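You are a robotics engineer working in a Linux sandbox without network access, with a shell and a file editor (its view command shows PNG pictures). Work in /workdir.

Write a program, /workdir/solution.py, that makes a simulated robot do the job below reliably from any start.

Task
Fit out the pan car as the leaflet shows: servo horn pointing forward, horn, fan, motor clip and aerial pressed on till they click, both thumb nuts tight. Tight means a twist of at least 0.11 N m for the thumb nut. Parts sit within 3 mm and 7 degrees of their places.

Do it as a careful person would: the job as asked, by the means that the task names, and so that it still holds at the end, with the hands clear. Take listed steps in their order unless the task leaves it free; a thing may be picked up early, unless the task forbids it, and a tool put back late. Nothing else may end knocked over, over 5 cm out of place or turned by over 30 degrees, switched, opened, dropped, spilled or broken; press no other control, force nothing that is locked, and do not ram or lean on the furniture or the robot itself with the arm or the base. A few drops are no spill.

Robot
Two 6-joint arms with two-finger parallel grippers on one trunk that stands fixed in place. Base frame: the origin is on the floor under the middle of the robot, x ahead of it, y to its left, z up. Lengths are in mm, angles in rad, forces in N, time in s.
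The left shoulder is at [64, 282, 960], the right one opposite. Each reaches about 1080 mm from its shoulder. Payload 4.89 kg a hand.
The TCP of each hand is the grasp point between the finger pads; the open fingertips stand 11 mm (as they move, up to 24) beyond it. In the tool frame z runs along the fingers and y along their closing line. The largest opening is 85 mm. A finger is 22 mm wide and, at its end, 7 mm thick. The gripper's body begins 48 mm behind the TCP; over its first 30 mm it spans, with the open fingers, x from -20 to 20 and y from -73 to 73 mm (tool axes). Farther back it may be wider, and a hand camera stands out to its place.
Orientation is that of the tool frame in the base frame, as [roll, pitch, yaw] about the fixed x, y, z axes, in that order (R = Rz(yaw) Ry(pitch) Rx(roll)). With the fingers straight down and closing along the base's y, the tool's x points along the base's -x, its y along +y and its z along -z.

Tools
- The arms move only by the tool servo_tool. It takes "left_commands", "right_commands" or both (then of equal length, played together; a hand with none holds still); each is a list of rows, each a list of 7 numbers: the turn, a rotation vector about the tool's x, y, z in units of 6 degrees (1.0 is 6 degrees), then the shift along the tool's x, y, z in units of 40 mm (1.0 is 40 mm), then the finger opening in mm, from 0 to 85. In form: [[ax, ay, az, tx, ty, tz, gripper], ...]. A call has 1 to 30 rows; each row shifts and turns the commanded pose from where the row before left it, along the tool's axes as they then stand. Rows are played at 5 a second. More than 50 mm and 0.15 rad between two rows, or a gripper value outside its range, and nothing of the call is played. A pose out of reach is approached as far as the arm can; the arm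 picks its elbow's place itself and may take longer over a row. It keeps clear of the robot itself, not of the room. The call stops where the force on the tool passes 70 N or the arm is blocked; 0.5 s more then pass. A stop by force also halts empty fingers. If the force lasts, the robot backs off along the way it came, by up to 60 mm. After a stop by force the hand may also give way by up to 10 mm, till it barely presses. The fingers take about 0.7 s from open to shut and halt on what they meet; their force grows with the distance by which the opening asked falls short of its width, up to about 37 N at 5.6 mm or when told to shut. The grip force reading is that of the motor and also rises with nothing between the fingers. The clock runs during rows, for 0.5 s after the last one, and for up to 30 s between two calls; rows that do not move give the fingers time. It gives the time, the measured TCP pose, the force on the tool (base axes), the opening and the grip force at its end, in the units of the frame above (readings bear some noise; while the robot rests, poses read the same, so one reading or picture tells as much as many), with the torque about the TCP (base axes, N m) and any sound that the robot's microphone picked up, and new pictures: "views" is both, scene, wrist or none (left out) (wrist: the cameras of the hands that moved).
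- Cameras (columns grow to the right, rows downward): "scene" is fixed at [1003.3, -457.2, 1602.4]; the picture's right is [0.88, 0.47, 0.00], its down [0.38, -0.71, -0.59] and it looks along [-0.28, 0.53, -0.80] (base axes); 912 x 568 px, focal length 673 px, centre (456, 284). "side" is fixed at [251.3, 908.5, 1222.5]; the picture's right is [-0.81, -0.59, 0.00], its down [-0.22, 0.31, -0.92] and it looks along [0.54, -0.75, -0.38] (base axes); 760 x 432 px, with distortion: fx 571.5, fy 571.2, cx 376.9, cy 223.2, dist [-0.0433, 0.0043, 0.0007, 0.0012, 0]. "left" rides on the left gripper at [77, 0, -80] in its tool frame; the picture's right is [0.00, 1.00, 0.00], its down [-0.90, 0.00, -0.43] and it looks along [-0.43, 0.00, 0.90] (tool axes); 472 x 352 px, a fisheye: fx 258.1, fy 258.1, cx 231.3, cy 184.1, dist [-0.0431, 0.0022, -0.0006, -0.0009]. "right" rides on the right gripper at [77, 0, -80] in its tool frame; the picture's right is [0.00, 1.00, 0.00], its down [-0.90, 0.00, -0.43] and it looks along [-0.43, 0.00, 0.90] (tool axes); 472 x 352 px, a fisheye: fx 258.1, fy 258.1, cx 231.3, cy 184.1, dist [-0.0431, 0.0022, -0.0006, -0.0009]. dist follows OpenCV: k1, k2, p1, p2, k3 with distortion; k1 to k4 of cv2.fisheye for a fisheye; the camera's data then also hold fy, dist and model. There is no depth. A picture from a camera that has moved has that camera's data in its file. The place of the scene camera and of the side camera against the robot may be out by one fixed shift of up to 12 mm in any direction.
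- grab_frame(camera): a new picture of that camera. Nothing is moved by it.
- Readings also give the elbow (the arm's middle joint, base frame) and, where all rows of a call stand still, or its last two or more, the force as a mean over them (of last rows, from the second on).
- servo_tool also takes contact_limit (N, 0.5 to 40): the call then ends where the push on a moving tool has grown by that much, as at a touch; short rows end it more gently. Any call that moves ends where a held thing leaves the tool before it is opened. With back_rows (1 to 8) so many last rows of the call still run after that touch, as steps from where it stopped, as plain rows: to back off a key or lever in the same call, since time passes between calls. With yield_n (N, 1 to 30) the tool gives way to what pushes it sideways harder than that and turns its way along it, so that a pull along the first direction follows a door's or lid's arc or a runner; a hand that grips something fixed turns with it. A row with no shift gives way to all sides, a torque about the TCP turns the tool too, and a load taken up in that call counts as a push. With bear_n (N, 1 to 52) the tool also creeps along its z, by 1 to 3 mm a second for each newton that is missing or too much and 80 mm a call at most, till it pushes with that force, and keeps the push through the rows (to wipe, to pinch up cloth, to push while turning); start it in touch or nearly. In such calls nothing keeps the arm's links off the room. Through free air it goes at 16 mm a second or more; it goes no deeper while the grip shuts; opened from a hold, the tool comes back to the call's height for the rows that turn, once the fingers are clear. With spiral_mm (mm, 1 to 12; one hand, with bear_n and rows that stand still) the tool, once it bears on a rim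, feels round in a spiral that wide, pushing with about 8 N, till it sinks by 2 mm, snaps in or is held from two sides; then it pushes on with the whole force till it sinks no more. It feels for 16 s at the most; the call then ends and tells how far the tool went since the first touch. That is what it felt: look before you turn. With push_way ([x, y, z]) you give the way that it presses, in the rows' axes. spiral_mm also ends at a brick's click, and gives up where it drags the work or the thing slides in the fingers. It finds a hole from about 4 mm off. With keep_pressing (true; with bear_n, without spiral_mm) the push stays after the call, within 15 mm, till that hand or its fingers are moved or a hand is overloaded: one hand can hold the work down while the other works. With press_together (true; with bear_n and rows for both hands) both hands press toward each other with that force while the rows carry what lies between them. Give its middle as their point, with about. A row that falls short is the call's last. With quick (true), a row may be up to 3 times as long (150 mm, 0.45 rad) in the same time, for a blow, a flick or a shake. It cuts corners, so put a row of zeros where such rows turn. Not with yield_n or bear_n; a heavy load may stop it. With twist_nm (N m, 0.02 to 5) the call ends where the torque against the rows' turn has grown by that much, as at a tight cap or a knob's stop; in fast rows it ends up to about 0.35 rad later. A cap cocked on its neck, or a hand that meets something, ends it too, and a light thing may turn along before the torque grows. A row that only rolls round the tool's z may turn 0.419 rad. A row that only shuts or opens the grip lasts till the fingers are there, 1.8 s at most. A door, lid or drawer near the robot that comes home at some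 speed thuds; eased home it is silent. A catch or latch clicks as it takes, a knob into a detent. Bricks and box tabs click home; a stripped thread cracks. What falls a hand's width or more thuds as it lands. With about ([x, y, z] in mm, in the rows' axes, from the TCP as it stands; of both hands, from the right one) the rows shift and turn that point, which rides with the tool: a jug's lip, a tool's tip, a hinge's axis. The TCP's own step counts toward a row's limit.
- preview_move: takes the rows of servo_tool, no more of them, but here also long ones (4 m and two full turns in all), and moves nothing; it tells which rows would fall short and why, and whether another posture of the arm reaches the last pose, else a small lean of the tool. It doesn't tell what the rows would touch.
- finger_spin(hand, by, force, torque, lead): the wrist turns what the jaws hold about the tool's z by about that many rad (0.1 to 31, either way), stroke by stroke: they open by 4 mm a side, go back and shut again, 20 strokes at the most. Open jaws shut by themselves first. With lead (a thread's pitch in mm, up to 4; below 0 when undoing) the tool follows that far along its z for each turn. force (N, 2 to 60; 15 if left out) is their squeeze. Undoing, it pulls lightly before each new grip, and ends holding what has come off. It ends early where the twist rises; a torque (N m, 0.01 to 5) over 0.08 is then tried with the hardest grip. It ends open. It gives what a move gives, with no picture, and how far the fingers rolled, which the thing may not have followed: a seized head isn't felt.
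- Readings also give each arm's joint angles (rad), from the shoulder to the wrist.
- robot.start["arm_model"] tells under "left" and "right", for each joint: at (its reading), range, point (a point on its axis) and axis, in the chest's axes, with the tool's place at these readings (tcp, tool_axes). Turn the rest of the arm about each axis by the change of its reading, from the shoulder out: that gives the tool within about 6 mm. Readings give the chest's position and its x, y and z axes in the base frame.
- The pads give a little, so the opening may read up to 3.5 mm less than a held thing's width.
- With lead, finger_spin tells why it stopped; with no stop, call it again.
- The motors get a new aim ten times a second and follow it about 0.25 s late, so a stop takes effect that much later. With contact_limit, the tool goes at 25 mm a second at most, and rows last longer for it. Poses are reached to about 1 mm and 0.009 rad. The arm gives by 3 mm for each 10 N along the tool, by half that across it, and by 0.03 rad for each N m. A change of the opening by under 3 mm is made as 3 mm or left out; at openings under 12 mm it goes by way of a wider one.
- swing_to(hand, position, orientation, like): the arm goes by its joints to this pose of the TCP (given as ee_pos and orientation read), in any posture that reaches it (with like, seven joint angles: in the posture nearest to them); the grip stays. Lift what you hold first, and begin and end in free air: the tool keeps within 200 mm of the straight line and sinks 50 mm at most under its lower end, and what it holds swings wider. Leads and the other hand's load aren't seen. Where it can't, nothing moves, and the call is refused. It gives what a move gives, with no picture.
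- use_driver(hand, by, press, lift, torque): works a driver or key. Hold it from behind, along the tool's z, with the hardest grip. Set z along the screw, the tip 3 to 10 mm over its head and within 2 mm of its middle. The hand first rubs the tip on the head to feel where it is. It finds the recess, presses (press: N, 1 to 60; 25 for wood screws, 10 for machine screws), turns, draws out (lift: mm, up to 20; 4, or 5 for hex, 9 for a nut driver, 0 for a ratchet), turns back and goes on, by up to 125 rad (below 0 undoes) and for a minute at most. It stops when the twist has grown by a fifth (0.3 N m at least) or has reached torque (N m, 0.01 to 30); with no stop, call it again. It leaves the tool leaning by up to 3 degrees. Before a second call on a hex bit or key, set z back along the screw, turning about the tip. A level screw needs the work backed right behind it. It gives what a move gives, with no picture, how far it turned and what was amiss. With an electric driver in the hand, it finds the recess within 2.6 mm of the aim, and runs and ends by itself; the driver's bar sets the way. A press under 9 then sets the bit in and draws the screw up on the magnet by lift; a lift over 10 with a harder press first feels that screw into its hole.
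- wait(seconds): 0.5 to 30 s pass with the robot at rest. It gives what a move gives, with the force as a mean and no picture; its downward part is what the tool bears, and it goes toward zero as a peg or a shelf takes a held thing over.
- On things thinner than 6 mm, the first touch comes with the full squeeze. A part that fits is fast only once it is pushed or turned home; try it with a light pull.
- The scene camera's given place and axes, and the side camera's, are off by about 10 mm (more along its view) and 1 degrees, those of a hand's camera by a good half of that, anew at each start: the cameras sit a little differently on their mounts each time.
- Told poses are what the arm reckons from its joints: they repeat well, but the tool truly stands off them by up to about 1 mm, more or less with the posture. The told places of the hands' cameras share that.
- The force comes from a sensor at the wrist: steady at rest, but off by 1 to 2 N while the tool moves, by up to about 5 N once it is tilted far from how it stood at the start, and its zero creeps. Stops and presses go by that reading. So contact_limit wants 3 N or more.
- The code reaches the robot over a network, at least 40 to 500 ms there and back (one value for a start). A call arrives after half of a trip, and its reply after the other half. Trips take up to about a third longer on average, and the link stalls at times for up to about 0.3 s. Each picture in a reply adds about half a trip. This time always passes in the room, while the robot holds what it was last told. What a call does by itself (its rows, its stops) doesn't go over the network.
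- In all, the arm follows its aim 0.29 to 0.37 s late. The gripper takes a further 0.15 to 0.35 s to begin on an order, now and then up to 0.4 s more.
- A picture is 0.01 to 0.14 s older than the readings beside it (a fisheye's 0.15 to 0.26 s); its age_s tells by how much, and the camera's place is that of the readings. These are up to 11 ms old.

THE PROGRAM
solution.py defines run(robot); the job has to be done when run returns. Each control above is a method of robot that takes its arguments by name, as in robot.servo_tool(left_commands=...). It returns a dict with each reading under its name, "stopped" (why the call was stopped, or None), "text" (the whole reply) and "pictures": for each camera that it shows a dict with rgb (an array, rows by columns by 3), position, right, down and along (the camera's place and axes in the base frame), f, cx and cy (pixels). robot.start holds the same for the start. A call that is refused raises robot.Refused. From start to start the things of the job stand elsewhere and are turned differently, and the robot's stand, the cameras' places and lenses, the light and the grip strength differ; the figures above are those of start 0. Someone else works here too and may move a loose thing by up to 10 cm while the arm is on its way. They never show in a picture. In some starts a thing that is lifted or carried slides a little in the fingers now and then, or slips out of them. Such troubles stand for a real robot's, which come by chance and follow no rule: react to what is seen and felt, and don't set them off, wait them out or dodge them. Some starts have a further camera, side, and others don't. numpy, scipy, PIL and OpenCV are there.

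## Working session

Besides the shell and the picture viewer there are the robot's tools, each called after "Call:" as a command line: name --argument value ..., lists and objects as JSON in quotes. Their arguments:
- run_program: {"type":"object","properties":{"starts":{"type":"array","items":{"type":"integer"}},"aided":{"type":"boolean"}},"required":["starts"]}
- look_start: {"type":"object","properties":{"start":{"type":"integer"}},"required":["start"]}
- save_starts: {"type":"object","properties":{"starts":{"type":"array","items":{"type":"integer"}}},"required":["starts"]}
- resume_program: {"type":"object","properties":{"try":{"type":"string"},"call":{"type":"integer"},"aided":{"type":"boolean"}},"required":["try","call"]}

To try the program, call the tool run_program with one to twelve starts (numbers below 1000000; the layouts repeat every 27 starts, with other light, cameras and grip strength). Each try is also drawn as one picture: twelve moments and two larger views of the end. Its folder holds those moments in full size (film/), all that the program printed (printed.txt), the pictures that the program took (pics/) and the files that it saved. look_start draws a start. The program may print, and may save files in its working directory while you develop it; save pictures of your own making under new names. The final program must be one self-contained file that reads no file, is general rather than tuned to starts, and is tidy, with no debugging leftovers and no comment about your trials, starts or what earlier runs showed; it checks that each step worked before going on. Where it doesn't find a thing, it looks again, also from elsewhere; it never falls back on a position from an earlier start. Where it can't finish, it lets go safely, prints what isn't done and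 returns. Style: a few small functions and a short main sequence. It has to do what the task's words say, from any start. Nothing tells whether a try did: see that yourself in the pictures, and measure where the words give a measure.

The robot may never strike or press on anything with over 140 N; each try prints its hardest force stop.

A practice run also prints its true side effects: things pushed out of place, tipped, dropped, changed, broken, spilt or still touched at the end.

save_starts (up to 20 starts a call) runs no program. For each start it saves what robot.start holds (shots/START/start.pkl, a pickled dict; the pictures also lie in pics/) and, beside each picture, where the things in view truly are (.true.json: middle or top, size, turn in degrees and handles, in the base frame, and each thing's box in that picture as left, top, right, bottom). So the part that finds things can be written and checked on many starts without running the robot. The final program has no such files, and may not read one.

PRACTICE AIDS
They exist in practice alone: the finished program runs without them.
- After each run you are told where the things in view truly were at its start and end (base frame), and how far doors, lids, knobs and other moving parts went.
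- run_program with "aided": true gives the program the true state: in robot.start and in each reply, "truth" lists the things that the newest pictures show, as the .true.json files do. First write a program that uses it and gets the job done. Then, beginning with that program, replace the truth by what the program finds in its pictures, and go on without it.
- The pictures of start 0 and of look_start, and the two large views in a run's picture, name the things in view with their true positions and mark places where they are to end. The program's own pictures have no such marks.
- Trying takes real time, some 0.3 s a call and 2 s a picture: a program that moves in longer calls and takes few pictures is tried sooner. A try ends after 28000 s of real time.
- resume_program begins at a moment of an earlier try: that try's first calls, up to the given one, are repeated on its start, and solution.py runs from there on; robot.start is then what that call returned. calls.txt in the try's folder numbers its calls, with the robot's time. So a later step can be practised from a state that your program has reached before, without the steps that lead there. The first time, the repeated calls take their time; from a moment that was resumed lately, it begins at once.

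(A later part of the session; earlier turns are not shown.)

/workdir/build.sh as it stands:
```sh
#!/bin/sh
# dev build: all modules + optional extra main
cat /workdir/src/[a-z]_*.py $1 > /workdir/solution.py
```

```bash
cd /workdir && cat src/e_hand.py src/f_bench.py src/g_plan.py
```

```text
# ---------------------------------------------------------------- the hands

DOWN = turn(y=180)
STRETCH = 814
GIVE = 0.5


def raised(T, height):
    return shift(z=height) @ T


def tilt(T):
    """How far the fingers are from pointing straight down."""
    return np.degrees(np.arccos(np.clip(-T[..., 2, 2], -1, 1)))


@lru_cache(None)
def gripper_shape(opening):
    return Shape(gripper(opening) + [prism(oblong(19, 25), -90, -48)], 0)


class Hand:
    """One arm. Rows build on the commanded pose, so that pose is tracked here."""

    def __init__(self, robot, side):
        self.robot, self.side, self.reply = robot, side, robot.start
        self.sign = 1 if side == 'left' else -1
        self.base = np.add(robot.start['chest position'], robot.start['arm_model'][side]['point'][0])
        self.pose, self.opening, self.clicks, self.calibrated = self.measured(), 85.0, 0, False
        self.load, self.held_shape, self.hold, self.grasp = None, None, None, None
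        camera = robot.start['pictures'][side]
        axes = Rotation.from_matrix(np.c_[camera['right'], camera['down'], camera['along']]).as_matrix()
        self.mount = inverse(self.pose) @ frame(camera['position'], axes)

    def reading(self, name):
        return np.array(self.reply[f'{self.side}_{name}'], float)

    def measured(self):
        return frame(self.reading('ee_pos'), Rotation.from_euler('xyz', self.reading('orientation')).as_matrix())

    def posture(self, T):
        """For tool poses: the span of the two long links, the last joint's angle and the arm's bearing."""
        wrist = T[..., :3, 3] - 242 * T[..., :3, 2] - self.base
        bearing = (np.arctan2(wrist[..., 1], wrist[..., 0])
                   + self.sign * np.arcsin(134 / np.maximum(np.linalg.norm(wrist[..., :2], axis=-1), 135)))
        side = np.stack([-np.sin(bearing), np.cos(bearing), 0 * bearing], axis=-1)
        link = unit(np.cross(T[..., :3, 2], side))
        roll = np.arctan2(-(T[..., :3, 1] * link).sum(-1), -(T[..., :3, 0] * link).sum(-1))
        return np.linalg.norm(wrist - 100 * link + self.sign * 134 * side, axis=-1), np.degrees(roll), np.degrees(bearing)

    def reaches(self, T):
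        span, roll, _ = self.posture(T)
        return (span < STRETCH) & (abs(roll) < 168)

    def drawn_in(self, T):
        """The pose, moved towards the arm's foot as far as is needed to reach it."""
        inward = shift(*unit(self.base[:2] - T[:2, 3]))
        while self.posture(T)[0] > STRETCH + 1:
            T = inward @ T
        return T

    def way(self, start, goal):
        """Poses a row apart, easing in and out, and turning the way that the last joint allows."""
        def coordinates(T):
            lean = unit(np.cross((0, 0, -1), T[:3, 2])) * tilt(T)
            _, roll, bearing = self.posture(T)
            yaw = heading(turn(*-lean) @ T @ DOWN)
            return np.r_[T[:3, 3], lean, yaw + 360 * round((roll + bearing - yaw) / 360)]

        a, b = coordinates(start), coordinates(goal)
        length = max(np.linalg.norm((b - a)[:3]) / 42, (np.linalg.norm((b - a)[3:6]) + abs(b - a)[6]) / 8)
        pace = np.r_[0.35, np.ones(int(np.ceil(length - 0.7))), 0.35] if length > 0.15 else np.ones(1)
        steps = a + np.cumsum(pace)[:, None] / pace.sum() * (b - a)
        return [self.drawn_in(shift(*c[:3]) @ turn(*c[3:6]) @ turn(z=c[6]) @ DOWN) for c in steps]

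    def call(self, control, **arguments):
        try:
            self.reply = control(**arguments)
        except self.robot.Refused as refusal:
            self.pose = self.measured()
            raise Trouble(refusal) from refusal

    def play(self, poses, look=False, **options):
        """Plays poses as rows; returns whether a touch that was asked for ended them."""
        while poses:
            batch, poses, rows = poses[:30], poses[30:], []
            for T in batch:
                step, self.pose = inverse(self.pose) @ T, T
                rows.append(np.r_[spin_of(step) / 6, step[:3, 3] / 40, self.opening].tolist())
            views = 'wrist' if look and not poses else 'none'
            rows = DEV.drop(self, rows, options)  #D
            self.call(self.robot.servo_tool, **{f'{self.side}_commands': rows}, views=views, **options)
            DEV.called(self, rows, options)  #D
            self.clicks += 'snap' in self.reply['text']
            stopped = self.reply['stopped']
            if stopped or 'bear_n' in options:
                self.pose = raised(self.pose, (self.measured() - self.pose)[2, 3])
            distance, angle = gap(self.pose, self.measured())
            if distance > 2.5 or angle > 1.5 or 'spiral_mm' in options:
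                self.pose = self.measured()
            if self.load and (self.width() < self.opening + 0.4 or 'left the tool' in (stopped or '')):
                self.load.fall(self.pose @ self.hold)
                self.load = None
                raise Trouble('it slipped from the fingers')
            if stopped and 'as much as was asked' not in stopped and 'spiral_mm' not in options:
                raise Trouble(stopped)
            if stopped:
                return True
        return False

    def move(self, *goals, rest=0, look=False, **options):
        poses = [self.pose]
        for goal in goals:
            poses += self.way(poses[-1], goal) if max(gap(poses[-1], goal)) > 0.01 else []
        return self.play(poses[1:] + poses[-1:] * max(rest, 2 * look), look, **options)

    def align(self, goal):
        """Goes to a goal nearby by the readings: pressing and spinning leave the commanded pose unknown."""
        for _ in range(3):
            self.pose = self.measured()
            self.move(goal, rest=1)
            if gap(goal, self.measured())[0] < 1:
                break

    def bear(self, force, **options):
        """Pushes straight down; the commanded pose then lies deeper by what the arm gave, and is brought back."""
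        self.play([self.pose] * 8, bear_n=force, push_way=(-self.pose[2, :3]).tolist(), **options)
        if not self.reply['stopped']:
            rest, self.pose = self.pose, raised(self.pose, GIVE * force * self.pose[2, 2])
            self.play([rest])

    def spin(self, **how):
        """Turns what lies between the fingers; returns why that stopped early, if it did."""
        self.call(self.robot.finger_spin, hand=self.side, **how)
        DEV.called(self, [], {'j6': self.reading('joint angles')[-1]})  #D
        self.pose = self.measured()
        return self.reply['stopped'] or ''

    def set_opening(self, opening):
        self.opening = float(np.clip(opening, 0, 85))
        self.play([self.pose] * 3)

    def width(self):
        return float(self.reading('gripper_width'))

    def view(self):
        """What the camera sees from where the hand rests."""
        if self.side not in self.reply.get('pictures', {}):
            self.move(look=True)
        error = inverse(self.pose) @ self.measured()
        self.pose = self.pose @ shift(*0.4 * error[:3, 3]) @ turn(*0.25 * spin_of(error))
        return View(self.reply['pictures'][self.side], self.pose @ self.mount, [(gripper_shape(round(self.width())), self.pose)])

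    def calibrate(self, views):
        """Finds how the camera truly sits, from the open fingers, which stand still in all its pictures."""
        still = dict(views[0].picture, rgb=np.percentile([view.rgb for view in views], 60, axis=0))
        view, fingers, best = View(still, self.mount), Shape(gripper(85), 1), (0, None)
        for offset in itertools.product((-5, 5), repeat=3):
            T = shift(*offset)
            for spread in ((3, 3, 3, 0.2, 0.2, 0.2), (1, 1, 1, 0.5, 0.5, 0.5)):
                T, met = fit(fingers, T, [view], spread)
            best = max(best, (met, T), key=first)
        if best[0] < 0.35:
            raise Trouble(f'the {self.side} camera does not show its fingers')
        self.mount, self.calibrated = inverse(best[1]) @ self.mount, True
        for view in views:
            view.eye = view.blockers[0][1] @ self.mount

# ---------------------------------------------------------------- what is known of the table

class Bench:
    """The car, its parts and the things that only stand in the way."""

    def __init__(self):
        self.chassis, self.car, self.parts, self.bystanders = Shape(chassis(), 2), None, parts_list(), []
        self.edge, self.home, self.car_lost = None, None, True

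    def seat(self, part):
        return self.car @ shift(*part.seat)

    def twin(self, part, T):
        """Of the ways in which the part can sit on the car, the one nearest to T (in the car's frame)."""
        return min(part.twins(shift(*part.seat)), key=lambda twin: gap(self.car @ twin, T)[1])

    def holds(self, part):
        """Whether the part was last seen in its seat; till it is fastened it may stand proud and lean."""
        error = inverse(self.car @ self.twin(part, part.pose)) @ part.pose
        sunk = error[:3, 3] - (0, 0, np.clip(error[2, 3], 0, part.proud * part.loose))
        turned = spin_of(error) * (1, 1, part.symmetry <= 4) / ((15, 15, 3.3) if part.loose else 6.5)
        return np.linalg.norm(sunk) < 2.8 and np.linalg.norm(turned) < 1

    def things(self, but=None):
        """Shape and pose of everything whose place is known."""
        parts = [(part.shape, self.seat(part) if part.fitted else part.pose) for part in self.parts if part is not but]
        return [(shape, T) for shape, T in self.bystanders + [(self.chassis, self.car)] + parts if T is not None]

    def find_car(self, chart):
        mounted = [(rings + part.seat, colour) for part in self.parts if part.fitted for rings, colour in part.shape.solids]
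        car = Shape(self.chassis.solids + mounted, 2)
        places = chart.search(car, [turn(z=yaw) for yaw in range(0, 360, 8)]) + [self.car] * (self.car is not None)
        best = max((settle(chart.witnesses(car, T), car, T) for T in places), key=lambda sighting: sighting.score)
        self.car, self.car_lost = best.pose, False
        DEV.log(' car', best.score, DEV.rv(self.car))  #D

    def find_bystanders(self, chart):
        self.bystanders = [(Shape(leaflet(), 0), chart.bright_edge(420, range(-30, 31)))]
        for shape, yaws in ((Shape(shell(), 0), range(0, 180, 4)), (Shape(wooden_rest(), 0), range(0, 90, 15))):
            self.bystanders += [(shape, T) for T in chart.search(shape, [turn(z=yaw) for yaw in yaws], least=0.4)[:1]]

    def sightings(self, chart, part, former):
        """How the part might lie: as it did, flat on the free table or, if it was shaken and a pair of views shows it, anyhow."""
        def sight_at(T, free=False):
            return settle(chart.witnesses(part.shape, T, others), part.shape, T, others, free)

        def sight_loosely(T):
            sighting = sight_at(T, free=True)
            if (level := part.levelled(sighting.pose)) is not None:
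                yield sight_at(level)
            if level is None or relief.crowds(part.shape, sighting.pose):
                yield Sighting(sighting.pose, 0.9 * sighting.score, 0.8 * sighting.proof - 8)

        others, poses = self.things(but=part), list(former)
        allowed, stances = (chart.places[..., 0] > 595) * part.credit(chart.places), part.shaken and len(chart.views) > 1
        if stances or not part.shaken:
            poses += chart.search(part.shape, part.rests(12, stances), allowed * ~chart.footprints(others, 2))
        found = [sight_at(T) for T in poses]
        if stances and len(chart.views) == 2:
            relief, places = Relief(others), np.concatenate([chart.points(height)[::2, ::2] for height in range(5, 70, 6)])
            found += [sighting for T in tumbled(chart.views, part.shape, places) for sighting in sight_loosely(T)]
        if stances and (180, 0) in part.stances:
            best = max(found, key=lambda sighting: sighting.score)
            found.append(sight_at(best.pose @ shift(z=part.shape.high[2]) @ turn(x=180)))
        return found

    def find_part(self, chart, part):
        """Takes the likeliest sighting of a part as its pose, and returns that sighting's score."""
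        def place(T):
            return apply(T, part.shape.middle)[:2]

        def merit(sighting):
            expected = any(np.linalg.norm(place(sighting.pose) - place(T)) < 10 for T in former)
            return (sighting.score + 0.1 * expected) * part.credit(place(sighting.pose))

        def proof(sighting):
            as_before = any(gap(sighting.pose, twin)[1] < 45 for T in former for twin in part.twins(T))
            return sighting.proof + 100 * sighting.score + 4 * as_before

        former = [] if part.pose is None else [part.pose]
        found = self.sightings(chart, part, former)
        best = max(found, key=merit)
        if part.shaken:
            best = max((rival for rival in found if rival.score >= 0.75 * best.score
                        and np.linalg.norm(place(rival.pose) - place(best.pose)) < 10), key=proof)
        part.pose = best.pose
        DEV.log(' find', part.name, np.array([f.score for f in found]), np.array([f.pose[2, 2] for f in found]).round(), np.array([f.proof for f in found]).round() if part.shaken else '', DEV.rv(part.pose))  #D
        return best.score

# ---------------------------------------------------------------- choosing grasps and ways

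HOVER = 45


class Relief:
    """The heights of things over the table, for telling where a hand has room."""
    CORNER = np.array([400, -700], np.float32)

    def __init__(self, things):
        self.heights = np.zeros((1800, 1100), np.uint8)
        solids = [apply(T, rings).reshape(-1, 3) - (*self.CORNER, TABLE) for shape, T in things for rings, _ in shape.solids]
        for corners in sorted(solids, key=lambda corners: corners[:, 2].max()):
            outline = cv2.convexHull(np.int32(16 * corners[:, :2]))
            cv2.fillConvexPoly(self.heights, outline, min(round(corners[:, 2].max()), 255), shift=4)
        self.grown = {margin: cv2.dilate(self.heights, disc(margin)) for margin in (1, 3, 9)}

    def room(self, poses, points, margin):
        """For each pose, how far the lowest of its points stays above whatever is within margin of it."""
        x, y, z = np.moveaxis(np.float32(poses[:, :3, :3]) @ points.T + np.float32(poses[:, :3, 3:]), 1, 0)
        rows, columns = np.int32(y - self.CORNER[1] + 0.5), np.int32(x - self.CORNER[0] + 0.5)
        return (z - self.grown[margin].take(rows * self.heights.shape[1] + columns, mode='clip')).min(1) - TABLE

    def crowds(self, shape, T):
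        """Whether anything lies under or against the shape."""
        return self.room(shift(z=TABLE)[None], np.float32(apply(T, shape.points) * (1, 1, 0)), 3)[0] < 0

    def free_spots(self, low, high, radius):
        """The roomiest place near the robot in each strip of a stretch of the table."""
        (left, bottom), (right, top) = np.int32(np.subtract([low, high], self.CORNER))
        free = cv2.distanceTransform(np.uint8((self.heights == 0) & (np.arange(self.heights.shape[1]) > left)), cv2.DIST_L2, 5)
        for row in range(bottom, top - 100, 100):
            strip = np.minimum(free[row:row + 100, left:right], radius + 70) - np.arange(right - left) / 20
            y, x = np.unravel_index(strip.argmax(), strip.shape)
            if free[row + y, left + x] > radius + 8:
                yield self.CORNER + (left + x, row + y)


def effort(hand, part, T, relief, hover=HOVER, slack=10, fuss=1.0, skews=(0,)):
    """For each grasp: how hard it is to hold the part so at T (infinite if it can't be done), and the part's pose then.

    With a skew the fingers come down at an angle to the part and turn it on the table as they shut.
    """
    costs, stands = [], []
    for twin, skew in itertools.product(part.twins(T), skews):
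        centres, widths = apply(twin, [grasp.centre for grasp in part.grasps]), np.array([grasp.width for grasp in part.grasps])
        stand = np.repeat([turn(z=skew) @ twin], len(centres), axis=0)
        stand[:, :3, 3] += centres - apply(turn(z=skew), centres)
        poses = stand @ np.array([grasp.pose for grasp in part.grasps])
        able = (tilt(poses) < 62) & hand.reaches(poses) & hand.reaches(raised(poses, hover))
        able &= gape(widths, skew) + slack < 88
        cost = fuss * (tilt(poses) / 50) ** 2 + abs(hand.posture(poses)[1]) / 1000 + 3 * bool(skew) + abs(skew) / 10
        for width in set(widths[able]):
            (fingers, bulk), tried = hand_points(width, gape(width, skew) + slack), widths == width
            able[able & tried] = relief.room(poses[able & tried], fingers, 1) > 1.2
            able[able & tried] = relief.room(poses[able & tried], bulk, 3) > 3
            cost[able & tried] += 6 * (relief.room(poses[able & tried], bulk, 9) < 4)
        if skew:
            able[able] = relief.room(stand[able], np.float32(part.shape.points), 1) > -1
        costs.append(np.where(able, cost, np.inf))
        stands.append(stand)
    return np.min(costs, 0), np.array(stands)[np.argmin(costs, 0), np.arange(len(part.grasps))]


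def stopovers(hands, bench, part, relief, awkward):
    """The ways of leaving the part on a free place: the efforts and poses of putting it down, and the efforts of taking it again.

    One that can't be turned all the way may be left leaning, so that it tips over into its usual stance.
    """
    def efforts(T):
        return [np.array(both) for both in zip(*(effort(hand, part, T, relief, HOVER + 15, 14) for hand in hands))]

    def distance(spot):
        return np.linalg.norm(spot - part.middle()[:2])

    rests = part.rests(45 if awkward else 30, tumbled=awkward or part.pose[2, 2] < 0.5)
    radius = max(np.linalg.norm(apply(rest, part.shape.corners)[:, :2], axis=1).max() for rest in rests)
    spots = sorted(relief.free_spots((bench.edge - 10, -250), (860, 560), radius), key=distance)
    for spot, rest in itertools.product(spots[:3 if awkward else None], rests):
        take, twins = efforts(shift(*spot, TABLE) @ rest)
        yield take + distance(spot) / 3000, twins, take
        if awkward:
            put, twins = efforts(shift(*spot, TABLE + 4) @ rest)
            yield put + 3, twins, take
        for lean in ((45, 0), (-45, 0), (0, 45), (0, -45), (0, 65), (0, -65))[::part.symmetry] * (awkward and bool(rest[2, 2] > 0.9)):
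            put, twins = efforts(shift(*spot, TABLE + 8) @ lying(part.shape, rest @ turn(*lean)))
            yield put + 12, twins, take


def plan(hands, bench, part, awkward=False):
    """The next carry: its hand, its grasp and the part's poses at both ends; None if no grasp reaches the part.

    The left hand seats every part. One that it can't take well goes by way of a free place on the table,
    and so does one that may lean on something.
    """
    relief = Relief(bench.things(but=part))
    part = replace(part, grasps=part.grasps + makeshifts(part.shape)) if awkward else part
    holds, crowded = np.array([grasp.cost for grasp in part.grasps]), relief.crowds(part.shape, part.pose)
    skews = [0] if awkward or part.is_round(part.pose) else range(-60, 61, 10)
    takes, sources = map(np.array, zip(*(effort(hand, part, part.pose, relief, skews=skews) for hand in hands)))
    for miss in part.misses:
        tools = sources @ np.array([grasp.pose for grasp in part.grasps])
        takes += 3 * (abs(tools[..., :3, 1] @ miss[:3, 1]) * (tools[..., :3, 2] @ miss[:3, 2]) > 0.95) * part.shaken
    (direct, indirect), (seats, stops) = np.full((2, *takes.shape), np.inf), np.zeros((2, *sources.shape))
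    seat = raised(bench.seat(part), 3 * (part.fastening == 'screw'))
    direct[0], seats[0] = effort(hands[0], part, seat, relief, part.entry + 12, 1, part.fuss)
    direct[0, holds > MAKESHIFT] = np.inf
    if takes.min() < np.inf and (crowded or (takes + holds + direct).min() > 1 + (holds + direct).min()):
        for put, twins, take in list(stopovers(hands, bench, part, relief, awkward)) * 3:
            through = put + 1 + (take + holds + np.minimum(direct, indirect)).min()
            stops[through < indirect] = twins[through < indirect]
            indirect = np.minimum(indirect, through)
    seated = (direct < indirect) & (not crowded)
    total, goals = takes + holds + np.where(seated, direct, indirect), np.where(seated[..., None, None], seats, stops)
    if total.min() == np.inf:
        return None
    side, index = np.unravel_index(total.argmin(), total.shape)
    DEV.log('  plan', part.name, 'CROWDED' * int(crowded), 'AWK' * awkward, total.min(), hands[side].side, 'tilts', tilt(sources[side, index] @ part.grasps[index].pose), tilt(goals[side, index] @ part.grasps[index].pose), 'w', part.grasps[index].width, 'c', np.array(part.grasps[index].centre).round(), 'to', goals[side, index][:3, 3].round(), round(np.degrees(np.arccos(np.clip(goals[side, index][2, 2], -1, 1)))))  #D
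    return hands[side], part.grasps[index], sources[side, index], goals[side, index]


def pushes(hand, part, relief, whole, way, distance):
    """The tool poses from which the shut fingers can push a part that far along the way."""
    fingers, bulk = hand_points(0, 0)
    inward = np.cross((0, 0, 1), unit(np.r_[hand.base[:2] - part.middle()[:2], 0]))
    for lean, yaw in itertools.product(range(0, 50, 10), range(0, 360, 90)):
        axes = turn(*lean * inward) @ turn(z=np.degrees(np.arctan2(way[1], way[0])) + yaw) @ DOWN @ shift(z=-fingertip(0))
        level = shift(*part.middle()[:2], TABLE + 2 - apply(axes, fingers)[:, 2].min()) @ axes
        starts = np.array([shift(*-back * way) @ level for back in range(12, 90, 3)])
        for start in starts[whole.room(starts, fingers, 3) > 1][:1]:
            path = np.array([shift(*step * way) @ start for step in np.linspace(0, distance + 4, 8)])
            if (hand.reaches(np.r_[path, raised(path, HOVER)]).all() and relief.room(path, fingers, 1).min() > 1
                    and relief.room(path, bulk, 3).min() > 3):
                yield start


def plan_nudge(hands, bench, part):
    """A push that brings a part to where it can be grasped: its hand, the tool's first pose and the shift."""
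    relief, whole, options = Relief(bench.things(but=part)), Relief(bench.things()), []
    for angle, distance in itertools.product(range(0, 360, 20), (25, 50, 80)):
        way = turn(z=angle)[:3, 0]
        path = np.array([shift(*step * way) @ part.pose for step in np.linspace(8, distance, 8)])
        if relief.room(path, np.float32(part.shape.points), 1).min() > -1 and path[-1][0, 3] > bench.edge + 20:
            ease = min(effort(hand, part, path[-1], relief, slack=22, skews=(-20, 0, 20))[0].min() for hand in hands)
            options += [(ease + distance / 50 + tilt(start) / 30, hand, start, distance * way)
                        for hand in hands if ease < np.inf for start in pushes(hand, part, relief, whole, way, distance)]
    if not options:
        raise Trouble('no grasp reaches it')
    DEV.log('  nudge', len(options), min(options, key=first)[0], min(options, key=first)[3], tilt(min(options, key=first)[2]))  #D
    return min(options, key=first)[1:]


def nearer(hand, bench, part):
    """The closest place to which the car can slide so that the hand stands upright over the part's seat."""
    loose = Relief(bench.bystanders + [(other.shape, other.pose) for other in bench.parts if not other.fitted])
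    outline = np.float32(bench.chassis.points * (1, 1, 0))
    for distance, angle in itertools.product(range(0, 140, 5), sorted(range(-80, 81, 10), key=abs)):
        step = apply(turn(z=angle), np.r_[distance * unit(hand.base[:2] - bench.seat(part)[:2, 3]), 0])
        if hand.posture(shift(*step) @ raised(bench.seat(part), 60) @ DOWN)[0] < STRETCH - 5 * bool(distance):
            path = np.array([shift(*share * step) @ bench.car for share in np.linspace(0, 1, 12)])
            if not distance or loose.room(path[1:], outline, 9).min() > -3:
                return path[-1]
    raise Trouble('there is no room to bring the car within reach')


def route(hand, bench, goal):
    """The poses over the hand and over the goal between which it passes, with its load, above all things."""
    relief, (fingers, bulk) = Relief(bench.things(but=hand.load)), hand_points(0, 85)
    load = apply(hand.hold, hand.load.shape.points[::4]) if hand.load else fingers[:0]
    points, ends = np.float32(np.r_[fingers[::3], bulk, load]), (hand.pose, goal)
    for level in np.arange(min(T[2, 3] for T in ends), 1150, 15):
        start, end = (hand.drawn_in(raised(T, max(level - T[2, 3], 0))) for T in ends)
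        steps = np.array([start] + hand.way(start, end))
        if relief.room(np.r_[steps, (steps[1:] + steps[:-1]) / 2], points, 9).min() > 12:
            break
    return start, end
```

```bash
cd /workdir && cat src/h_work.py src/i_main.py
```

```text
# ---------------------------------------------------------------- looking

FOUND = 0.3


def travel(hand, bench, goal, opening=None, look=False):
    """Goes to the goal over whatever is in between; the fingers change their opening once they are clear."""
    start, end = route(hand, bench, goal)
    if opening not in (None, hand.opening):
        hand.move(start)
        hand.opening = opening
    hand.move(start, end, goal, look=look)


def look_from(hand, bench, goal):
    """The view from the goal, or from as far above it as the wide open fingers need."""
    relief, points = Relief(bench.things()), np.concatenate(hand_points(0, 85))
    while relief.room(hand.drawn_in(goal)[None], points, 9)[0] < 4:
        goal = raised(goal, 5)
    travel(hand, bench, hand.drawn_in(goal), 85, look=True)
    return hand.view()


def look_down(hand, bench, place, aside=0, reach=150):
    """The view of the table within reach of a place."""
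    return look_from(hand, bench, shift(place[0] + 50 - reach / 3, place[1] + aside, TABLE + 10 + reach) @ turn(y=5) @ DOWN)


def rise(hand, level):
    hand.move(hand.drawn_in(raised(hand.pose, max(level - hand.pose[2, 3], 0))))


def park(hand):
    rise(hand, 920)
    hand.move(shift(560, 520 * hand.sign, 1000) @ DOWN)


def survey(hands, bench):
    """Looks over the whole table with both hand cameras and finds the car and the loose parts."""
    views = []
    for hand, lanes in zip(hands[::-1], ((-260, -60), (120, 320, 520, 700))):
        park(hands[hand.sign > 0])
        rise(hand, 920)
        seen, hand.opening = [], 85
        for T in ([shift(760, y, 950) @ turn(y=5) for y in lanes] + [shift(930, y, 930) @ turn(y=-15) for y in lanes[::-1]]):
            hand.move(T @ DOWN, look=True)
            seen.append(hand.view())
        if not hand.calibrated:
            hand.calibrate(seen)
        views += seen
        [DEV.keep('survey', v) for v in seen]  #D
    coarse, fine = Chart(views, (590, -420), (1240, 860), 4), Chart(views, (590, -420), (1200, 800), 2)
    bench.find_bystanders(coarse)
    bench.find_car(coarse)
    for part in sorted(bench.parts, key=lambda part: (part.name == 'foam bumper', -np.ptp(part.shape.corners))):
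        if not part.fitted and bench.find_part(fine, part) < FOUND and part.blanks and not part.shaken:
            part.shaken = True
            bench.find_part(fine, part)
    bench.edge = bench.edge or min(part.middle()[0] for part in bench.parts)


def look_round(hands, bench, part, place, reach):
    """Looks from two sides for a part within reach of a place, and for its neighbours; returns how clearly it shows."""
    hand = min(hands, key=lambda hand: np.linalg.norm(hand.base[:2] - place) + 60 * (hand.sign < 0))
    park(hands[hand.sign > 0])
    views = [look_down(hand, bench, place, aside * hand.sign, reach) for aside in (-40, 20 + reach / 4)]
    stretch = place - reach, place + reach, 0.8 + reach / 190
    DEV.scene('lost' if reach > 100 else 'close', views, hand, bench, part, place)  #D
    if np.linalg.norm(place - bench.seat(part)[:2, 3]) < 40:
        with suppress(Trouble):
            measure_seated(bench, part, views)
            return 1
    for view in views:
        expect(view, bench.things(but=part))
    score = bench.find_part(Chart(views, *stretch), part)
    DEV.log('  again', score, DEV.error(hand, part.pose, part), reach)  #D
    DEV.show('again', views[1], [(part.shape, part.pose)], part.middle(), 30 + np.ptp(part.shape.corners) / 2)  #D
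    views[1].backdrop[:] = 0
    near = [other for other in bench.parts if not other.fitted and np.linalg.norm(other.middle()[:2] - place) < reach - 60]
    return score * all(bench.find_part(Chart(views[1:], *stretch), other) > FOUND for other in near if other is not part)


def find_near(hands, bench, part, place, reaches=(150, 75)):
    """Whether the part is found near a place; one that may have tumbled gets a closer look."""
    pose, found = part.pose, False
    for reach in reaches:
        score = look_round(hands, bench, part, place, reach)
        if score > 0.38:
            pose, found = part.pose, True
        if not (part.shaken and 0.2 < score < 1):
            break
        place = part.middle()[:2]
    part.pose = pose
    return found


def find_again(hands, bench, part):
    """Looks for a part where it last was, then on the car if it may have fallen there, and then over the whole table."""
    if bench.car_lost:
        survey(hands, bench)
    middle = part.middle()[:2]
    ends = [end for end in apply(bench.car, [(-90, 0, 0), (90, 0, 0)])[:, :2] if 60 < np.linalg.norm(end - middle) < 300]
    if not any(find_near(hands, bench, part, place) for place in [middle] + ends * part.shaken):
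        part.blanks.append(middle)
        survey(hands, bench)
        if part.shaken:
            find_near(hands, bench, part, part.middle()[:2], [75])


def measure_car(bench, views, spread):
    others = [(part.shape, bench.seat(part)) for part in bench.parts if part.fitted]
    T, met = fit(bench.chassis, bench.car, views, spread, others=others)
    DEV.log('  car', met, DEV.rv(inverse(bench.car) @ T))  #D
    DEV.show('car', views[0], [(bench.chassis, T)] + others, (views[0].eye @ shift(z=150))[:3, 3], 90)  #D
    if met < 0.21:
        bench.car_lost = True
        raise Trouble('the car is not where it was')
    bench.car = T


def measure_hold(hand, view, spread):
    """Measures how the load sits in the fingers; returns the share of its edges that show.

    The spread is given at the pinched point: level along the pads, across them and upwards.
    """
    T, along = hand.pose @ hand.hold, unit(np.cross(hand.pose[:3, 1], (0, 0, 1)))
    pivot = frame(apply(T, hand.grasp.centre), np.c_[along, np.cross((0, 0, 1), along), (0, 0, 1)])
    pose, met = fit(hand.held_shape, T, [view], spread, pivot)
    DEV.log('  hold', met, (pose - T)[:3, 3] @ hand.pose[:3, :3], spin_of(inverse(hand.pose) @ pose @ inverse(T) @ hand.pose), DEV.error(hand, pose))  #D
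    DEV.keep('prior', view, T=T, pivot=pivot, name=hand.load.name, spread=spread)  #D
    DEV.show('hold', view, [(hand.held_shape, pose)], apply(pose, hand.load.shape.middle), 12 + np.ptp(hand.load.shape.corners) / 2)  #D
    hand.hold = inverse(hand.pose) @ pose
    return met


def measure_seated(bench, part, views):
    """Makes sure that the views show the part in its seat."""
    measure_car(bench, views, (1.5, 1.5, 0.5, 0.1, 0.1, 0.5))
    seat = raised(bench.car @ bench.twin(part, part.pose), part.loose * part.proud / 2)
    spread = (1.5, 1.5, 1.5, 3, 3, 5) if part.loose else (1.5, 1.5, 0.5, 1, 1, 3)
    pose, met = fit(part.shape, seat, views, spread, others=bench.things(but=part))
    DEV.log('  CHECK', part.name, met, DEV.rv(inverse(bench.car @ bench.twin(part, part.pose)) @ pose), 'loose' * part.loose)  #D
    DEV.show('check', views[0], [(part.shape, pose)] + bench.things(but=part)[3:], apply(pose, part.shape.middle), 15 + np.ptp(part.shape.corners) / 2)  #D
    if met < 0.24:
        part.fall(seat)
    else:
        part.pose = pose
    if not bench.holds(part):
        raise Trouble('it does not show in its seat')


# ---------------------------------------------------------------- handling

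def lower(hand, goal, opening):
    """Brings the open fingers straight down to the goal."""
    hand.set_opening(opening)
    hand.move(raised(goal, HOVER - 5), raised(goal, 20))
    if hand.move(goal, contact_limit=8):
        raise Trouble('the fingers met something')


def grip(hand, grasp, rough=False):
    hand.grasp = grasp
    hand.set_opening(0)
    hand.move(look=True)
    less, more = (28, 9) if rough else (5.5, 2.5)
    if not max(grasp.width - less, 0.6) < hand.width() < grasp.width + more:
        raise Trouble('the fingers did not shut on it')


def release(hand, margin, back, up):
    hand.load = None
    hand.set_opening(max(hand.grasp.width + margin, 12))
    clear = hand.pose @ shift(z=-back)
    hand.move(clear, hand.drawn_in(raised(clear, up)))


def swivel(hand, part, grasp, T, skew):
    """Turns a part on the table some way towards T: a long one with the open fingers astride it, a short one pinched."""
    opening, pivot, long = gape(grasp.width, skew) + 6, shift(*apply(T, grasp.centre)), np.ptp(part.shape.corners) > 60
    lower(hand, T @ grasp.pose @ shift(z=long * (fingertip(grasp.width) - fingertip(opening))), opening)
    hand.set_opening(long * opening)
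    hand.move(rest=2)
    if hand.width() > grasp.width + 2.5:
        turns = [pivot @ turn(z=angle * np.sign(skew)) @ inverse(pivot) for angle in range(3, 34, 3)]
        hand.play([step @ hand.pose for step in turns], contact_limit=8)
        T = turns[-2] @ part.pose
    hand.set_opening(opening)
    hand.move(hand.drawn_in(raised(hand.pose, HOVER)))
    part.pose = T


def sight(hand, bench, part, goal):
    """Goes above the goal and looks at the part; returns how it has moved from where it was thought to be."""
    expected, middle, points = part.pose, part.middle(), apply(part.pose, part.shape.points)
    view = look_from(hand, bench, raised(goal, HOVER))
    if view.sees(points, bench.things(but=part)).sum() < max(0.7 * view.sees(points).sum(), 0.3 * len(points)):
        DEV.log('  hidden', view.sees(points, bench.things(but=part)).sum() / len(points))  #D
        view = look_down(hand, bench, middle)
        look_from(hand, bench, raised(goal, HOVER))
    DEV.scene('near', [view], hand, bench, part, middle)  #D
    if part.shaken:
        expect(view, bench.things(but=part))
    score = bench.find_part(Chart([view], middle[:2] - 90, middle[:2] + 90, 1.2), part)
    seen = min(part.twins(part.pose), key=lambda twin: gap(twin, expected)[1])
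    DEV.log('  seen', score, DEV.rv(inverse(expected) @ seen), DEV.error(hand, seen, part))  #D
    DEV.show('seen', view, [(part.shape, seen)], middle, 12 + np.ptp(part.shape.corners) / 2)  #D
    if score < FOUND:
        part.pose = expected
        raise Trouble('it is not where it was')
    part.pose = frame(seen[:3, 3], expected[:3, :3]) if part.is_round(seen) and gap(seen, expected)[1] < 90 else seen
    return part.pose @ inverse(expected)


def pick(hand, bench, part, grasp, T, rough):
    """Takes the part, which will stand as T has it once the fingers are shut; returns False if a new plan is needed.

    A rough pick takes it however it comes between the fingers, and lifts it warily.
    """
    skew = min((heading(T @ inverse(twin)) for twin in part.twins(part.pose) if twin[2, :3] @ T[2, :3] > 0.99), key=abs)
    planned, T = T, sight(hand, bench, part, T @ grasp.pose) @ T
    if gap(planned, T)[0] > 8 or gap(planned, T)[1] > 8 or hand.posture(raised(T @ grasp.pose, 20))[0] > STRETCH + 1:
        return False
    if abs(skew) > 25:
        return swivel(hand, part, grasp, T, skew)
    part.misses.append(T @ grasp.pose)
    lower(hand, T @ grasp.pose, gape(grasp.width, skew) + 10)
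    grip(hand, grasp, rough or part.soft)
    view, play = hand.view(), 1 + abs(skew) / 10
    view.blockers += bench.things(but=part)
    hand.load, hand.hold, part.pose, part.fast = part, inverse(hand.pose) @ T, T, False
    hand.held_shape = part.squashed(hand.width()) if part.soft else part.shape
    with suppress(Trouble):
        measure_hold(hand, view, (play, 0.3, 0.01, 0.01, 0.01, 2 * play + part.rolls))
    above = hand.drawn_in(raised(hand.pose, HOVER))
    if rough and hand.move(raised(hand.pose, 15), contact_limit=8):
        hand.load = None
        raise Trouble('it is caught on something')
    hand.move(above)
    part.misses.pop()
    return True


def nudge(hands, bench, part):
    """Pushes a part that no grasp reaches over the table, with the shut fingertips."""
    hand, start, step = plan_nudge(hands, bench, part)
    park(hands[hand.sign > 0])
    moved = sight(hand, bench, part, raised(start, 20))
    if gap(moved @ start, start)[0] < 4:
        lower(hand, start, 0)
        hand.move(shift(*step + 4 * unit(step)) @ start, contact_limit=10)
        part.pose = shift(*(hand.pose - start)[:2, 3]) @ part.pose
        hand.move(raised(hand.pose, HOVER))


def set_down(hand, bench, T):
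    """Lowers the load till it stands at T, and lets go."""
    goal, hand.load.pose = T @ inverse(hand.hold), T
    travel(hand, bench, raised(goal, 30))
    hand.move(raised(goal, -10), contact_limit=4)
    release(hand, 9, *((25, HOVER - 15) if abs(goal[2, 1]) > 0.3 else (0, HOVER)))


def insert(hand, bench, twin):
    """Brings the load over its seat, measures both there, and lowers it in."""
    part = hand.load
    travel(hand, bench, raised(bench.car @ twin @ inverse(hand.hold), part.entry + 18), look=True)
    view = hand.view()
    _T, _m = fit(hand.held_shape, hand.pose @ hand.hold, [view], (3, 0.1, 3, 0.2, 6, 0.3), frame(apply(hand.pose @ hand.hold, hand.grasp.centre), hand.pose[:3, :3])); DEV.log('  wide', _m, (_T - hand.pose @ hand.hold)[:3, 3] @ hand.pose[:3, :3], spin_of(inverse(hand.pose) @ _T @ inverse(hand.hold)))  #D
    if measure_hold(hand, view, (0.1, 0.001, 2.2, 0.01, 0.3, 0.1 + part.rolls)) < 0.1:
        raise Trouble('it sits askew in the fingers')
    view.blockers.append((part.shape, hand.pose @ hand.hold))
    measure_car(bench, [view], (2, 2, 0.5, 0.1, 0.1, 0.7))
    goal = bench.car @ twin @ inverse(hand.hold)
    hand.move(raised(goal, part.entry + 8), rest=1)
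    if not hand.move(raised(goal, -9), contact_limit=5):
        raise Trouble('nothing bears it')
    DEV.log('  seated', (hand.pose - goal)[:3, 3])  #D
    if (hand.pose - goal)[2, 3] > part.proud:
        hand.bear(8, spiral_mm=3)
        DEV.log('  spiral', (hand.pose - goal)[:3, 3])  #D
    if (hand.pose - goal)[2, 3] > part.proud:
        raise Trouble('it does not go in')


def press(hand, clicks):
    """Pushes down, harder and harder, till a further click is heard; returns whether one was."""
    for force in (18, 32, 50):
        if hand.clicks == clicks:
            hand.bear(force)
    return hand.clicks > clicks


def poke(hand, bench, part):
    """Presses a part that lies loose in its seat home with the shut fingertips; returns whether it clicked."""
    top, clicks = raised(bench.seat(part), part.shape.high[2]), hand.clicks
    poses = np.array([top @ turn(z=yaw) @ turn(y=180 + lean) @ shift(8 * np.sign(lean), 0, -fingertip(0))
                      for yaw in range(0, 360, 90) for lean in range(-30, 31, 5)])
    goal = min(poses[hand.reaches(raised(poses, 30))], key=lambda T: tilt(T) + abs(hand.posture(T)[1]) / 100)
    travel(hand, bench, raised(goal, 12), 0)
    hand.set_opening(0)
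    hand.move(raised(goal, -4), contact_limit=5)
    clicked = press(hand, clicks)
    hand.move(raised(goal, 12))
    return clicked


def screw(hand, bench, part):
    """Runs the nut that sits on its stud down, by its upper end; returns whether it came tight."""
    width = part.grasps[0].width
    goal = shift(*bench.seat(part)[:3, 3]) @ shift(z=8.9 + fingertip(width)) @ DOWN
    travel(hand, bench, raised(goal, 15), width + 10)
    for _ in range(9):
        hand.set_opening(width + 10)
        hand.align(goal)
        if stopped := hand.spin(by=7.7, force=20, torque=0.15, lead=0.3):
            break
    hand.set_opening(width + 10)
    hand.align(raised(hand.pose, 12))
    return 'torque asked for' in stopped


def seat(hand, bench, T):
    """Puts the load in its seat, turned as T has it, and lets go; what clicks in the grip is pressed home first."""
    part, clicks = hand.load, hand.clicks
    twin = bench.twin(part, T)
    insert(hand, bench, twin)
    part.pose = bench.car @ twin
    part.fast = part.fastening == 'press' and press(hand, clicks)
    release(hand, 4, 0, 12)


def fasten(hand, bench, part):
    """Looks at a part that was put in its seat; if it is still loose, fastens it and looks again."""
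    measure_seated(bench, part, [look_from(hand, bench, raised(hand.pose, 35))])
    if part.loose:
        part.fast = (screw if part.fastening == 'screw' else poke)(hand, bench, part)
        if not part.fast:
            raise Trouble('it does not get tight' if part.fastening == 'screw' else 'it does not click')
        measure_seated(bench, part, [look_from(hand, bench, raised(hand.pose, 35))])
    part.fitted = True


def slide_car(hand, bench, goal):
    """Takes the car by its battery and slides it over the table."""
    battery = next(part for part in bench.parts if part.name == 'battery')
    costs, stands = effort(hand, battery, bench.seat(battery), Relief(bench.things(but=battery)))
    holds, way = inverse(bench.car) @ stands @ np.array([grasp.pose for grasp in battery.grasps]), (goal - bench.car)[:3, 3]
    costs = np.where(hand.reaches(raised(goal @ holds, HOVER)), costs + [grasp.cost for grasp in battery.grasps], np.inf)
    if costs.min() == np.inf:
        raise Trouble('no grasp reaches the car')
    grasp, hold = battery.grasps[costs.argmin()], holds[costs.argmin()]
    measure_car(bench, [look_from(hand, bench, raised(bench.car @ hold, HOVER))], (2, 2, 0.5, 0.1, 0.1, 0.7))
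    lower(hand, bench.car @ hold, grasp.width + 10)
    grip(hand, grasp)
    DEV.log('  slide', way)  #D
    start = hand.pose
    try:
        hand.play([shift(*share * way) @ start for share in np.linspace(0, 1, 2 + int(np.linalg.norm(way) / 6))])
    finally:
        bench.car = shift(*(hand.pose - start)[:2, 3]) @ bench.car
        release(hand, 9, 0, HOVER)
    view = look_from(hand, bench, hand.pose)
    for spread in ((4, 4, 0.1, 0.1, 0.1, 2), (1.5, 1.5, 0.5, 0.1, 0.1, 0.7)):
        measure_car(bench, [view], spread)


def place_car(hands, bench, part):
    """Draws the car near for a nut that is out of reach, and puts it back afterwards."""
    goal = nearer(hands[0], bench, part) if part.fastening == 'screw' else bench.home
    if goal is not None and gap(goal, bench.car)[0] > (1 if part.fastening == 'screw' else 20):
        bench.home = bench.car if bench.home is None else bench.home
        park(hands[1])
        slide_car(hands[0], bench, goal)


def let_go(hands, bench):
    """Puts what the hands hold back where it was taken, and lifts them clear."""
    for hand in hands:
        with suppress(Trouble):
            if not hand.load and hand.width() > hand.opening + 1:
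                hand.set_opening(max(hand.width(), hand.grasp.width if hand.grasp else 0) + 8)
            rise(hand, TABLE + 110)
            if hand.load:
                set_down(hand, bench, hand.load.pose)
        hand.load = None


def carry(hands, bench, part):
    """Takes the part to its seat, or to a better place on the table."""
    if not (planned := plan(hands, bench, part) or part.shaken and plan(hands, bench, part, awkward=True)):
        return nudge(hands, bench, part)
    hand, grasp, source, goal = planned
    park(hands[hand.sign > 0])
    to_seat = gap(goal, bench.seat(part))[0] < 15
    if not pick(hand, bench, part, grasp, source, rough=part.shaken and not to_seat):
        return
    if to_seat:
        return seat(hand, bench, goal)
    set_down(hand, bench, goal)
    if part.shaken and not find_near(hands, bench, part, part.middle()[:2], [75]):
        raise Trouble('it did not stay where it was put')


def fit_part(hands, bench, part):
    """Brings the part to its seat and fastens it; after a mishap it finds the part again and goes on from there."""
    lost = False
    for _ in range(24):
        try:
            if lost:
                let_go(hands, bench)
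                find_again(hands, bench, part)
                lost = False
            if bench.holds(part):
                return fasten(hands[0], bench, part)
            if part.fast and gap(part.pose, bench.seat(part))[0] < 8:
                break
            place_car(hands, bench, part)
            carry(hands, bench, part)
        except Trouble as trouble:
            print(f'{part.name}: {trouble}')
            DEV.log('  TROUBLE', part.name, trouble); DEV.troubles += 1  #D
            if DEV.troubles > DEV.most: raise  #D
            lost, part.shaken = True, part.shaken or len(part.misses) > 1
    raise Trouble(f'the {part.name} could not be fitted')


def run(robot):
    hands, bench = [Hand(robot, 'left'), Hand(robot, 'right')], Bench()
    try:
        survey(hands, bench)
        for part in bench.parts:
            DEV.log('==', part.name); DEV.state(hands, bench)  #D
            fit_part(hands, bench, part)
    except Trouble as trouble:
        print(f'Giving up: {trouble}.')
    finally:
        DEV.log('== END'); DEV.dump()  #D
        let_go(hands, bench)
        for hand in hands:
            with suppress(Trouble):
                park(hand)
    missing = [part.name for part in bench.parts if not part.fitted]
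    print(f'Not done: {", ".join(missing)}.' if missing else 'The car is fitted out.')
```

```bash
cd /workdir && cat src/z_dev.py && cat m1.py && ./build.sh m1.py && python3 -m pyflakes solution.py; cp -r src bak/src_040; cat sm.sh; ls runs | tail -5
```

```text
class Dev:
    def __init__(s):
        s.f=None;s.views=[];s.ims=[];s.n=0;s.calls=0;s.truth=None;s.troubles=0;s.most=7
    def log(s,*a):
        if s.f is None:s.f=open('dev.txt','w')
        np.set_printoptions(suppress=True,linewidth=250,precision=2)
        print(*[round(float(v),2) if isinstance(v,(float,np.floating)) else v for v in a],file=s.f,flush=True)
    def rv(s,T):return np.r_[T[:3,3],np.degrees(Rotation.from_matrix(T[:3,:3]).as_rotvec())]
    def called(s,h,rows,o):
        r=h.reply;s.calls+=1
        extra=[l for l in r['text'].split('\n') if l.strip() and not l.startswith(('t:','left_','right_','chest','left joints allow','right joints allow','truth'))]
        s.log(f'    #{s.calls} t{r["t"]}',h.side[0],len(rows),{k:v for k,v in o.items() if k!='push_way'} or '','at',h.measured()[:3,3].round(1),'err',(h.measured()[:3,3]-h.pose[:3,3]).round(1),'F',h.reading('force').round(1),'w',h.reading('gripper_width'),'STOP' if r['stopped'] else '',' | '.join(extra).replace('the force on the tool changed by as much as was asked','touch')[:600])
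    def error(s,h,T,part=None):
        part=part or h.load;t=s.true(h,part,T)
        if not t:return ''
        return 'truth off (tool) %s tilt %s/%d'%(((t['centre']-apply(T,part.shape.middle))@h.pose[:3,:3]).round(1),t.get('tilt',0),np.degrees(np.arccos(np.clip(T[2,2],-1,1))))
    stress=False;dropped=set();fuse=None
    def drop(s,h,rows,o):
        s.fired=False
        if not s.stress or not h.load or o or h.load.name in s.dropped:return rows
        T,ok=h.measured(),[]
        for r in rows:
            T=T@shift(*np.array(r[3:6])*40)@turn(*np.array(r[:3])*6);p=apply(inverse(s.bench.car),apply(T@h.hold,h.load.shape.middle))
            ok.append(abs(p[0])<180 and abs(p[1])<100 or not s.over)
        if s.fuse is None:s.fuse=int(s.rng.integers(0,s.span))
        if s.fuse>=sum(ok):s.fuse-=sum(ok);return rows
        k=int(np.flatnonzero(ok)[s.fuse]);s.fuse=None;s.dropped.add(h.load.name);w=min(h.grasp.width+10,85);s.log('  DROP',h.load.name,k,len(rows));s.fired=True
        k=max(k-2,0);rows=(rows+[[0]*7]*3)[:k+3];h.opening=w
        return (rows[:k]+[r[:6]+[w] for r in rows[k:]]+[[0]*6+[w]]*2)[:30]
    def true(s,h,part,T):
        tr=h.reply.get('truth') or []
        if isinstance(tr,dict):tr=tr.get('things',tr)
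        key={'motor':'brushless motor','horn':'horn','servo':'steering servo','battery':'race battery','foam bumper':'foam'}.get(part.name,part.name.replace('left ','').replace('right ',''))
        c=apply(T,part.shape.middle)
        return min([t for t in tr if key in t['name']],key=lambda t:np.linalg.norm(t['centre']-c),default=None)
    def scene(s,tag,vs,h,bench,part,place):
        if part.shaken:s.keep(tag,vs[0],more=[dict(picture=v.picture,eye=v.eye,pose=v.blockers[0][1]) for v in vs[1:]],place=place[:2],name=part.name,truth=s.true(h,part,part.pose),car=bench.car,edge=bench.edge,by=[T for _,T in bench.bystanders],parts=[(p.pose,p.fitted) for p in bench.parts],blanks=list(part.blanks),call=s.calls)
    def keep(s,tag,v,**k):
        s.views.append(dict(tag=tag,picture=v.picture,eye=v.eye,pose=v.blockers[0][1],width=round(2*v.blockers[0][0].solids[0][0][0,0,1]*-1-0.4),**k))
    def show(s,tag,v,items,c,half,n=300):
        s.keep(tag,v,poses=[T for _,T in items])
        c=np.asarray(c,float);d=c-v.eye[:3,3];L=np.linalg.norm(d);d/=L
        r=unit(v.eye[:3,0]-d*(d@v.eye[:3,0]));dn=np.cross(d,r);a=np.linspace(-half,half,n)
        qq=v.project(c+a[None,:,None]*r+a[:,None,None]*dn).astype(np.float32)
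        im=cv2.remap(v.rgb[:,:,::-1],qq,None,cv2.INTER_CUBIC);im=(np.clip(im/230.,0,1)**0.7*255).astype(np.uint8)
        for k,(sh,T) in enumerate(items):
            try:e=Edges(v,sh,T,[o for j,o in enumerate(items) if j!=k])
            except Trouble:continue
            D=apply(T,e.points)-v.eye[:3,3];D=D[D@d>1];D=D*(L/(D@d))[:,None]
            for x,y in zip(D@r,D@dn):
                if max(abs(x),abs(y))<half:cv2.circle(im,(int(round((x+half)/2/half*(n-1)*16)),int(round((y+half)/2/half*(n-1)*16))),10,[(0,255,0),(0,255,255)][min(k,1)],-1,cv2.LINE_AA,4)
        cv2.putText(im,f'{s.n} #{s.calls} {tag}',(3,13),0,0.45,(255,255,0),1,cv2.LINE_AA)
        cv2.imwrite(f'o{s.n:03d}.png',im);s.n+=1
    def state(s,hands,bench):
        import pickle
        pickle.dump(dict(car=bench.car,edge=bench.edge,home=bench.home,by=[T for _,T in bench.bystanders],parts=[(p.pose,p.fitted) for p in bench.parts],hands=[(h.pose,h.mount,h.opening,h.base) for h in hands]),open(f'state{s.calls:03d}.pkl','wb'))
    def restore(s,hands,bench,f):
        import pickle
        d=pickle.load(open(f,'rb'));bench.car=d['car'];bench.edge=d.get('edge',648);bench.home=d.get('home');bench.car_lost=False
        bench.bystanders=[(Shape(m(),0),T) for m,T in zip((leaflet,shell,wooden_rest),d['by'])]
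        for p,(T,ft) in zip(bench.parts,d['parts']):p.pose,p.fitted=T,ft
        for h,v in zip(hands,d['hands']):h.pose,h.mount,h.opening,h.base=v;h.calibrated=True
    def dump(s):
        import pickle;pickle.dump(s.views,open('views.pkl','wb'))
DEV=Dev()

#!/bin/bash
# sm.sh RUN : summary lines only
d=$(ls -d runs/*$1* | tail -1)
sed -n "/== ${2:-trans}/,/== ${3:-zzz}/p" $d/dev.txt | grep -E "${P:-^==|plan|seen|hold|wide|seated|spiral|CHECK|TROUBLE|snap|slide|rolled}" | sed 's/stopped in row . (left hand): touch.*got//g; s/  */ /g; s/truth off (tool)/tr/; s/\[ /[/g; s/-0\. /0 /g; s/\. / /g' | cut -c1-${W:-150}
033_start78
034_start48
034_start49
034_start52
034_start53
python3.13: No module named pyflakes
```

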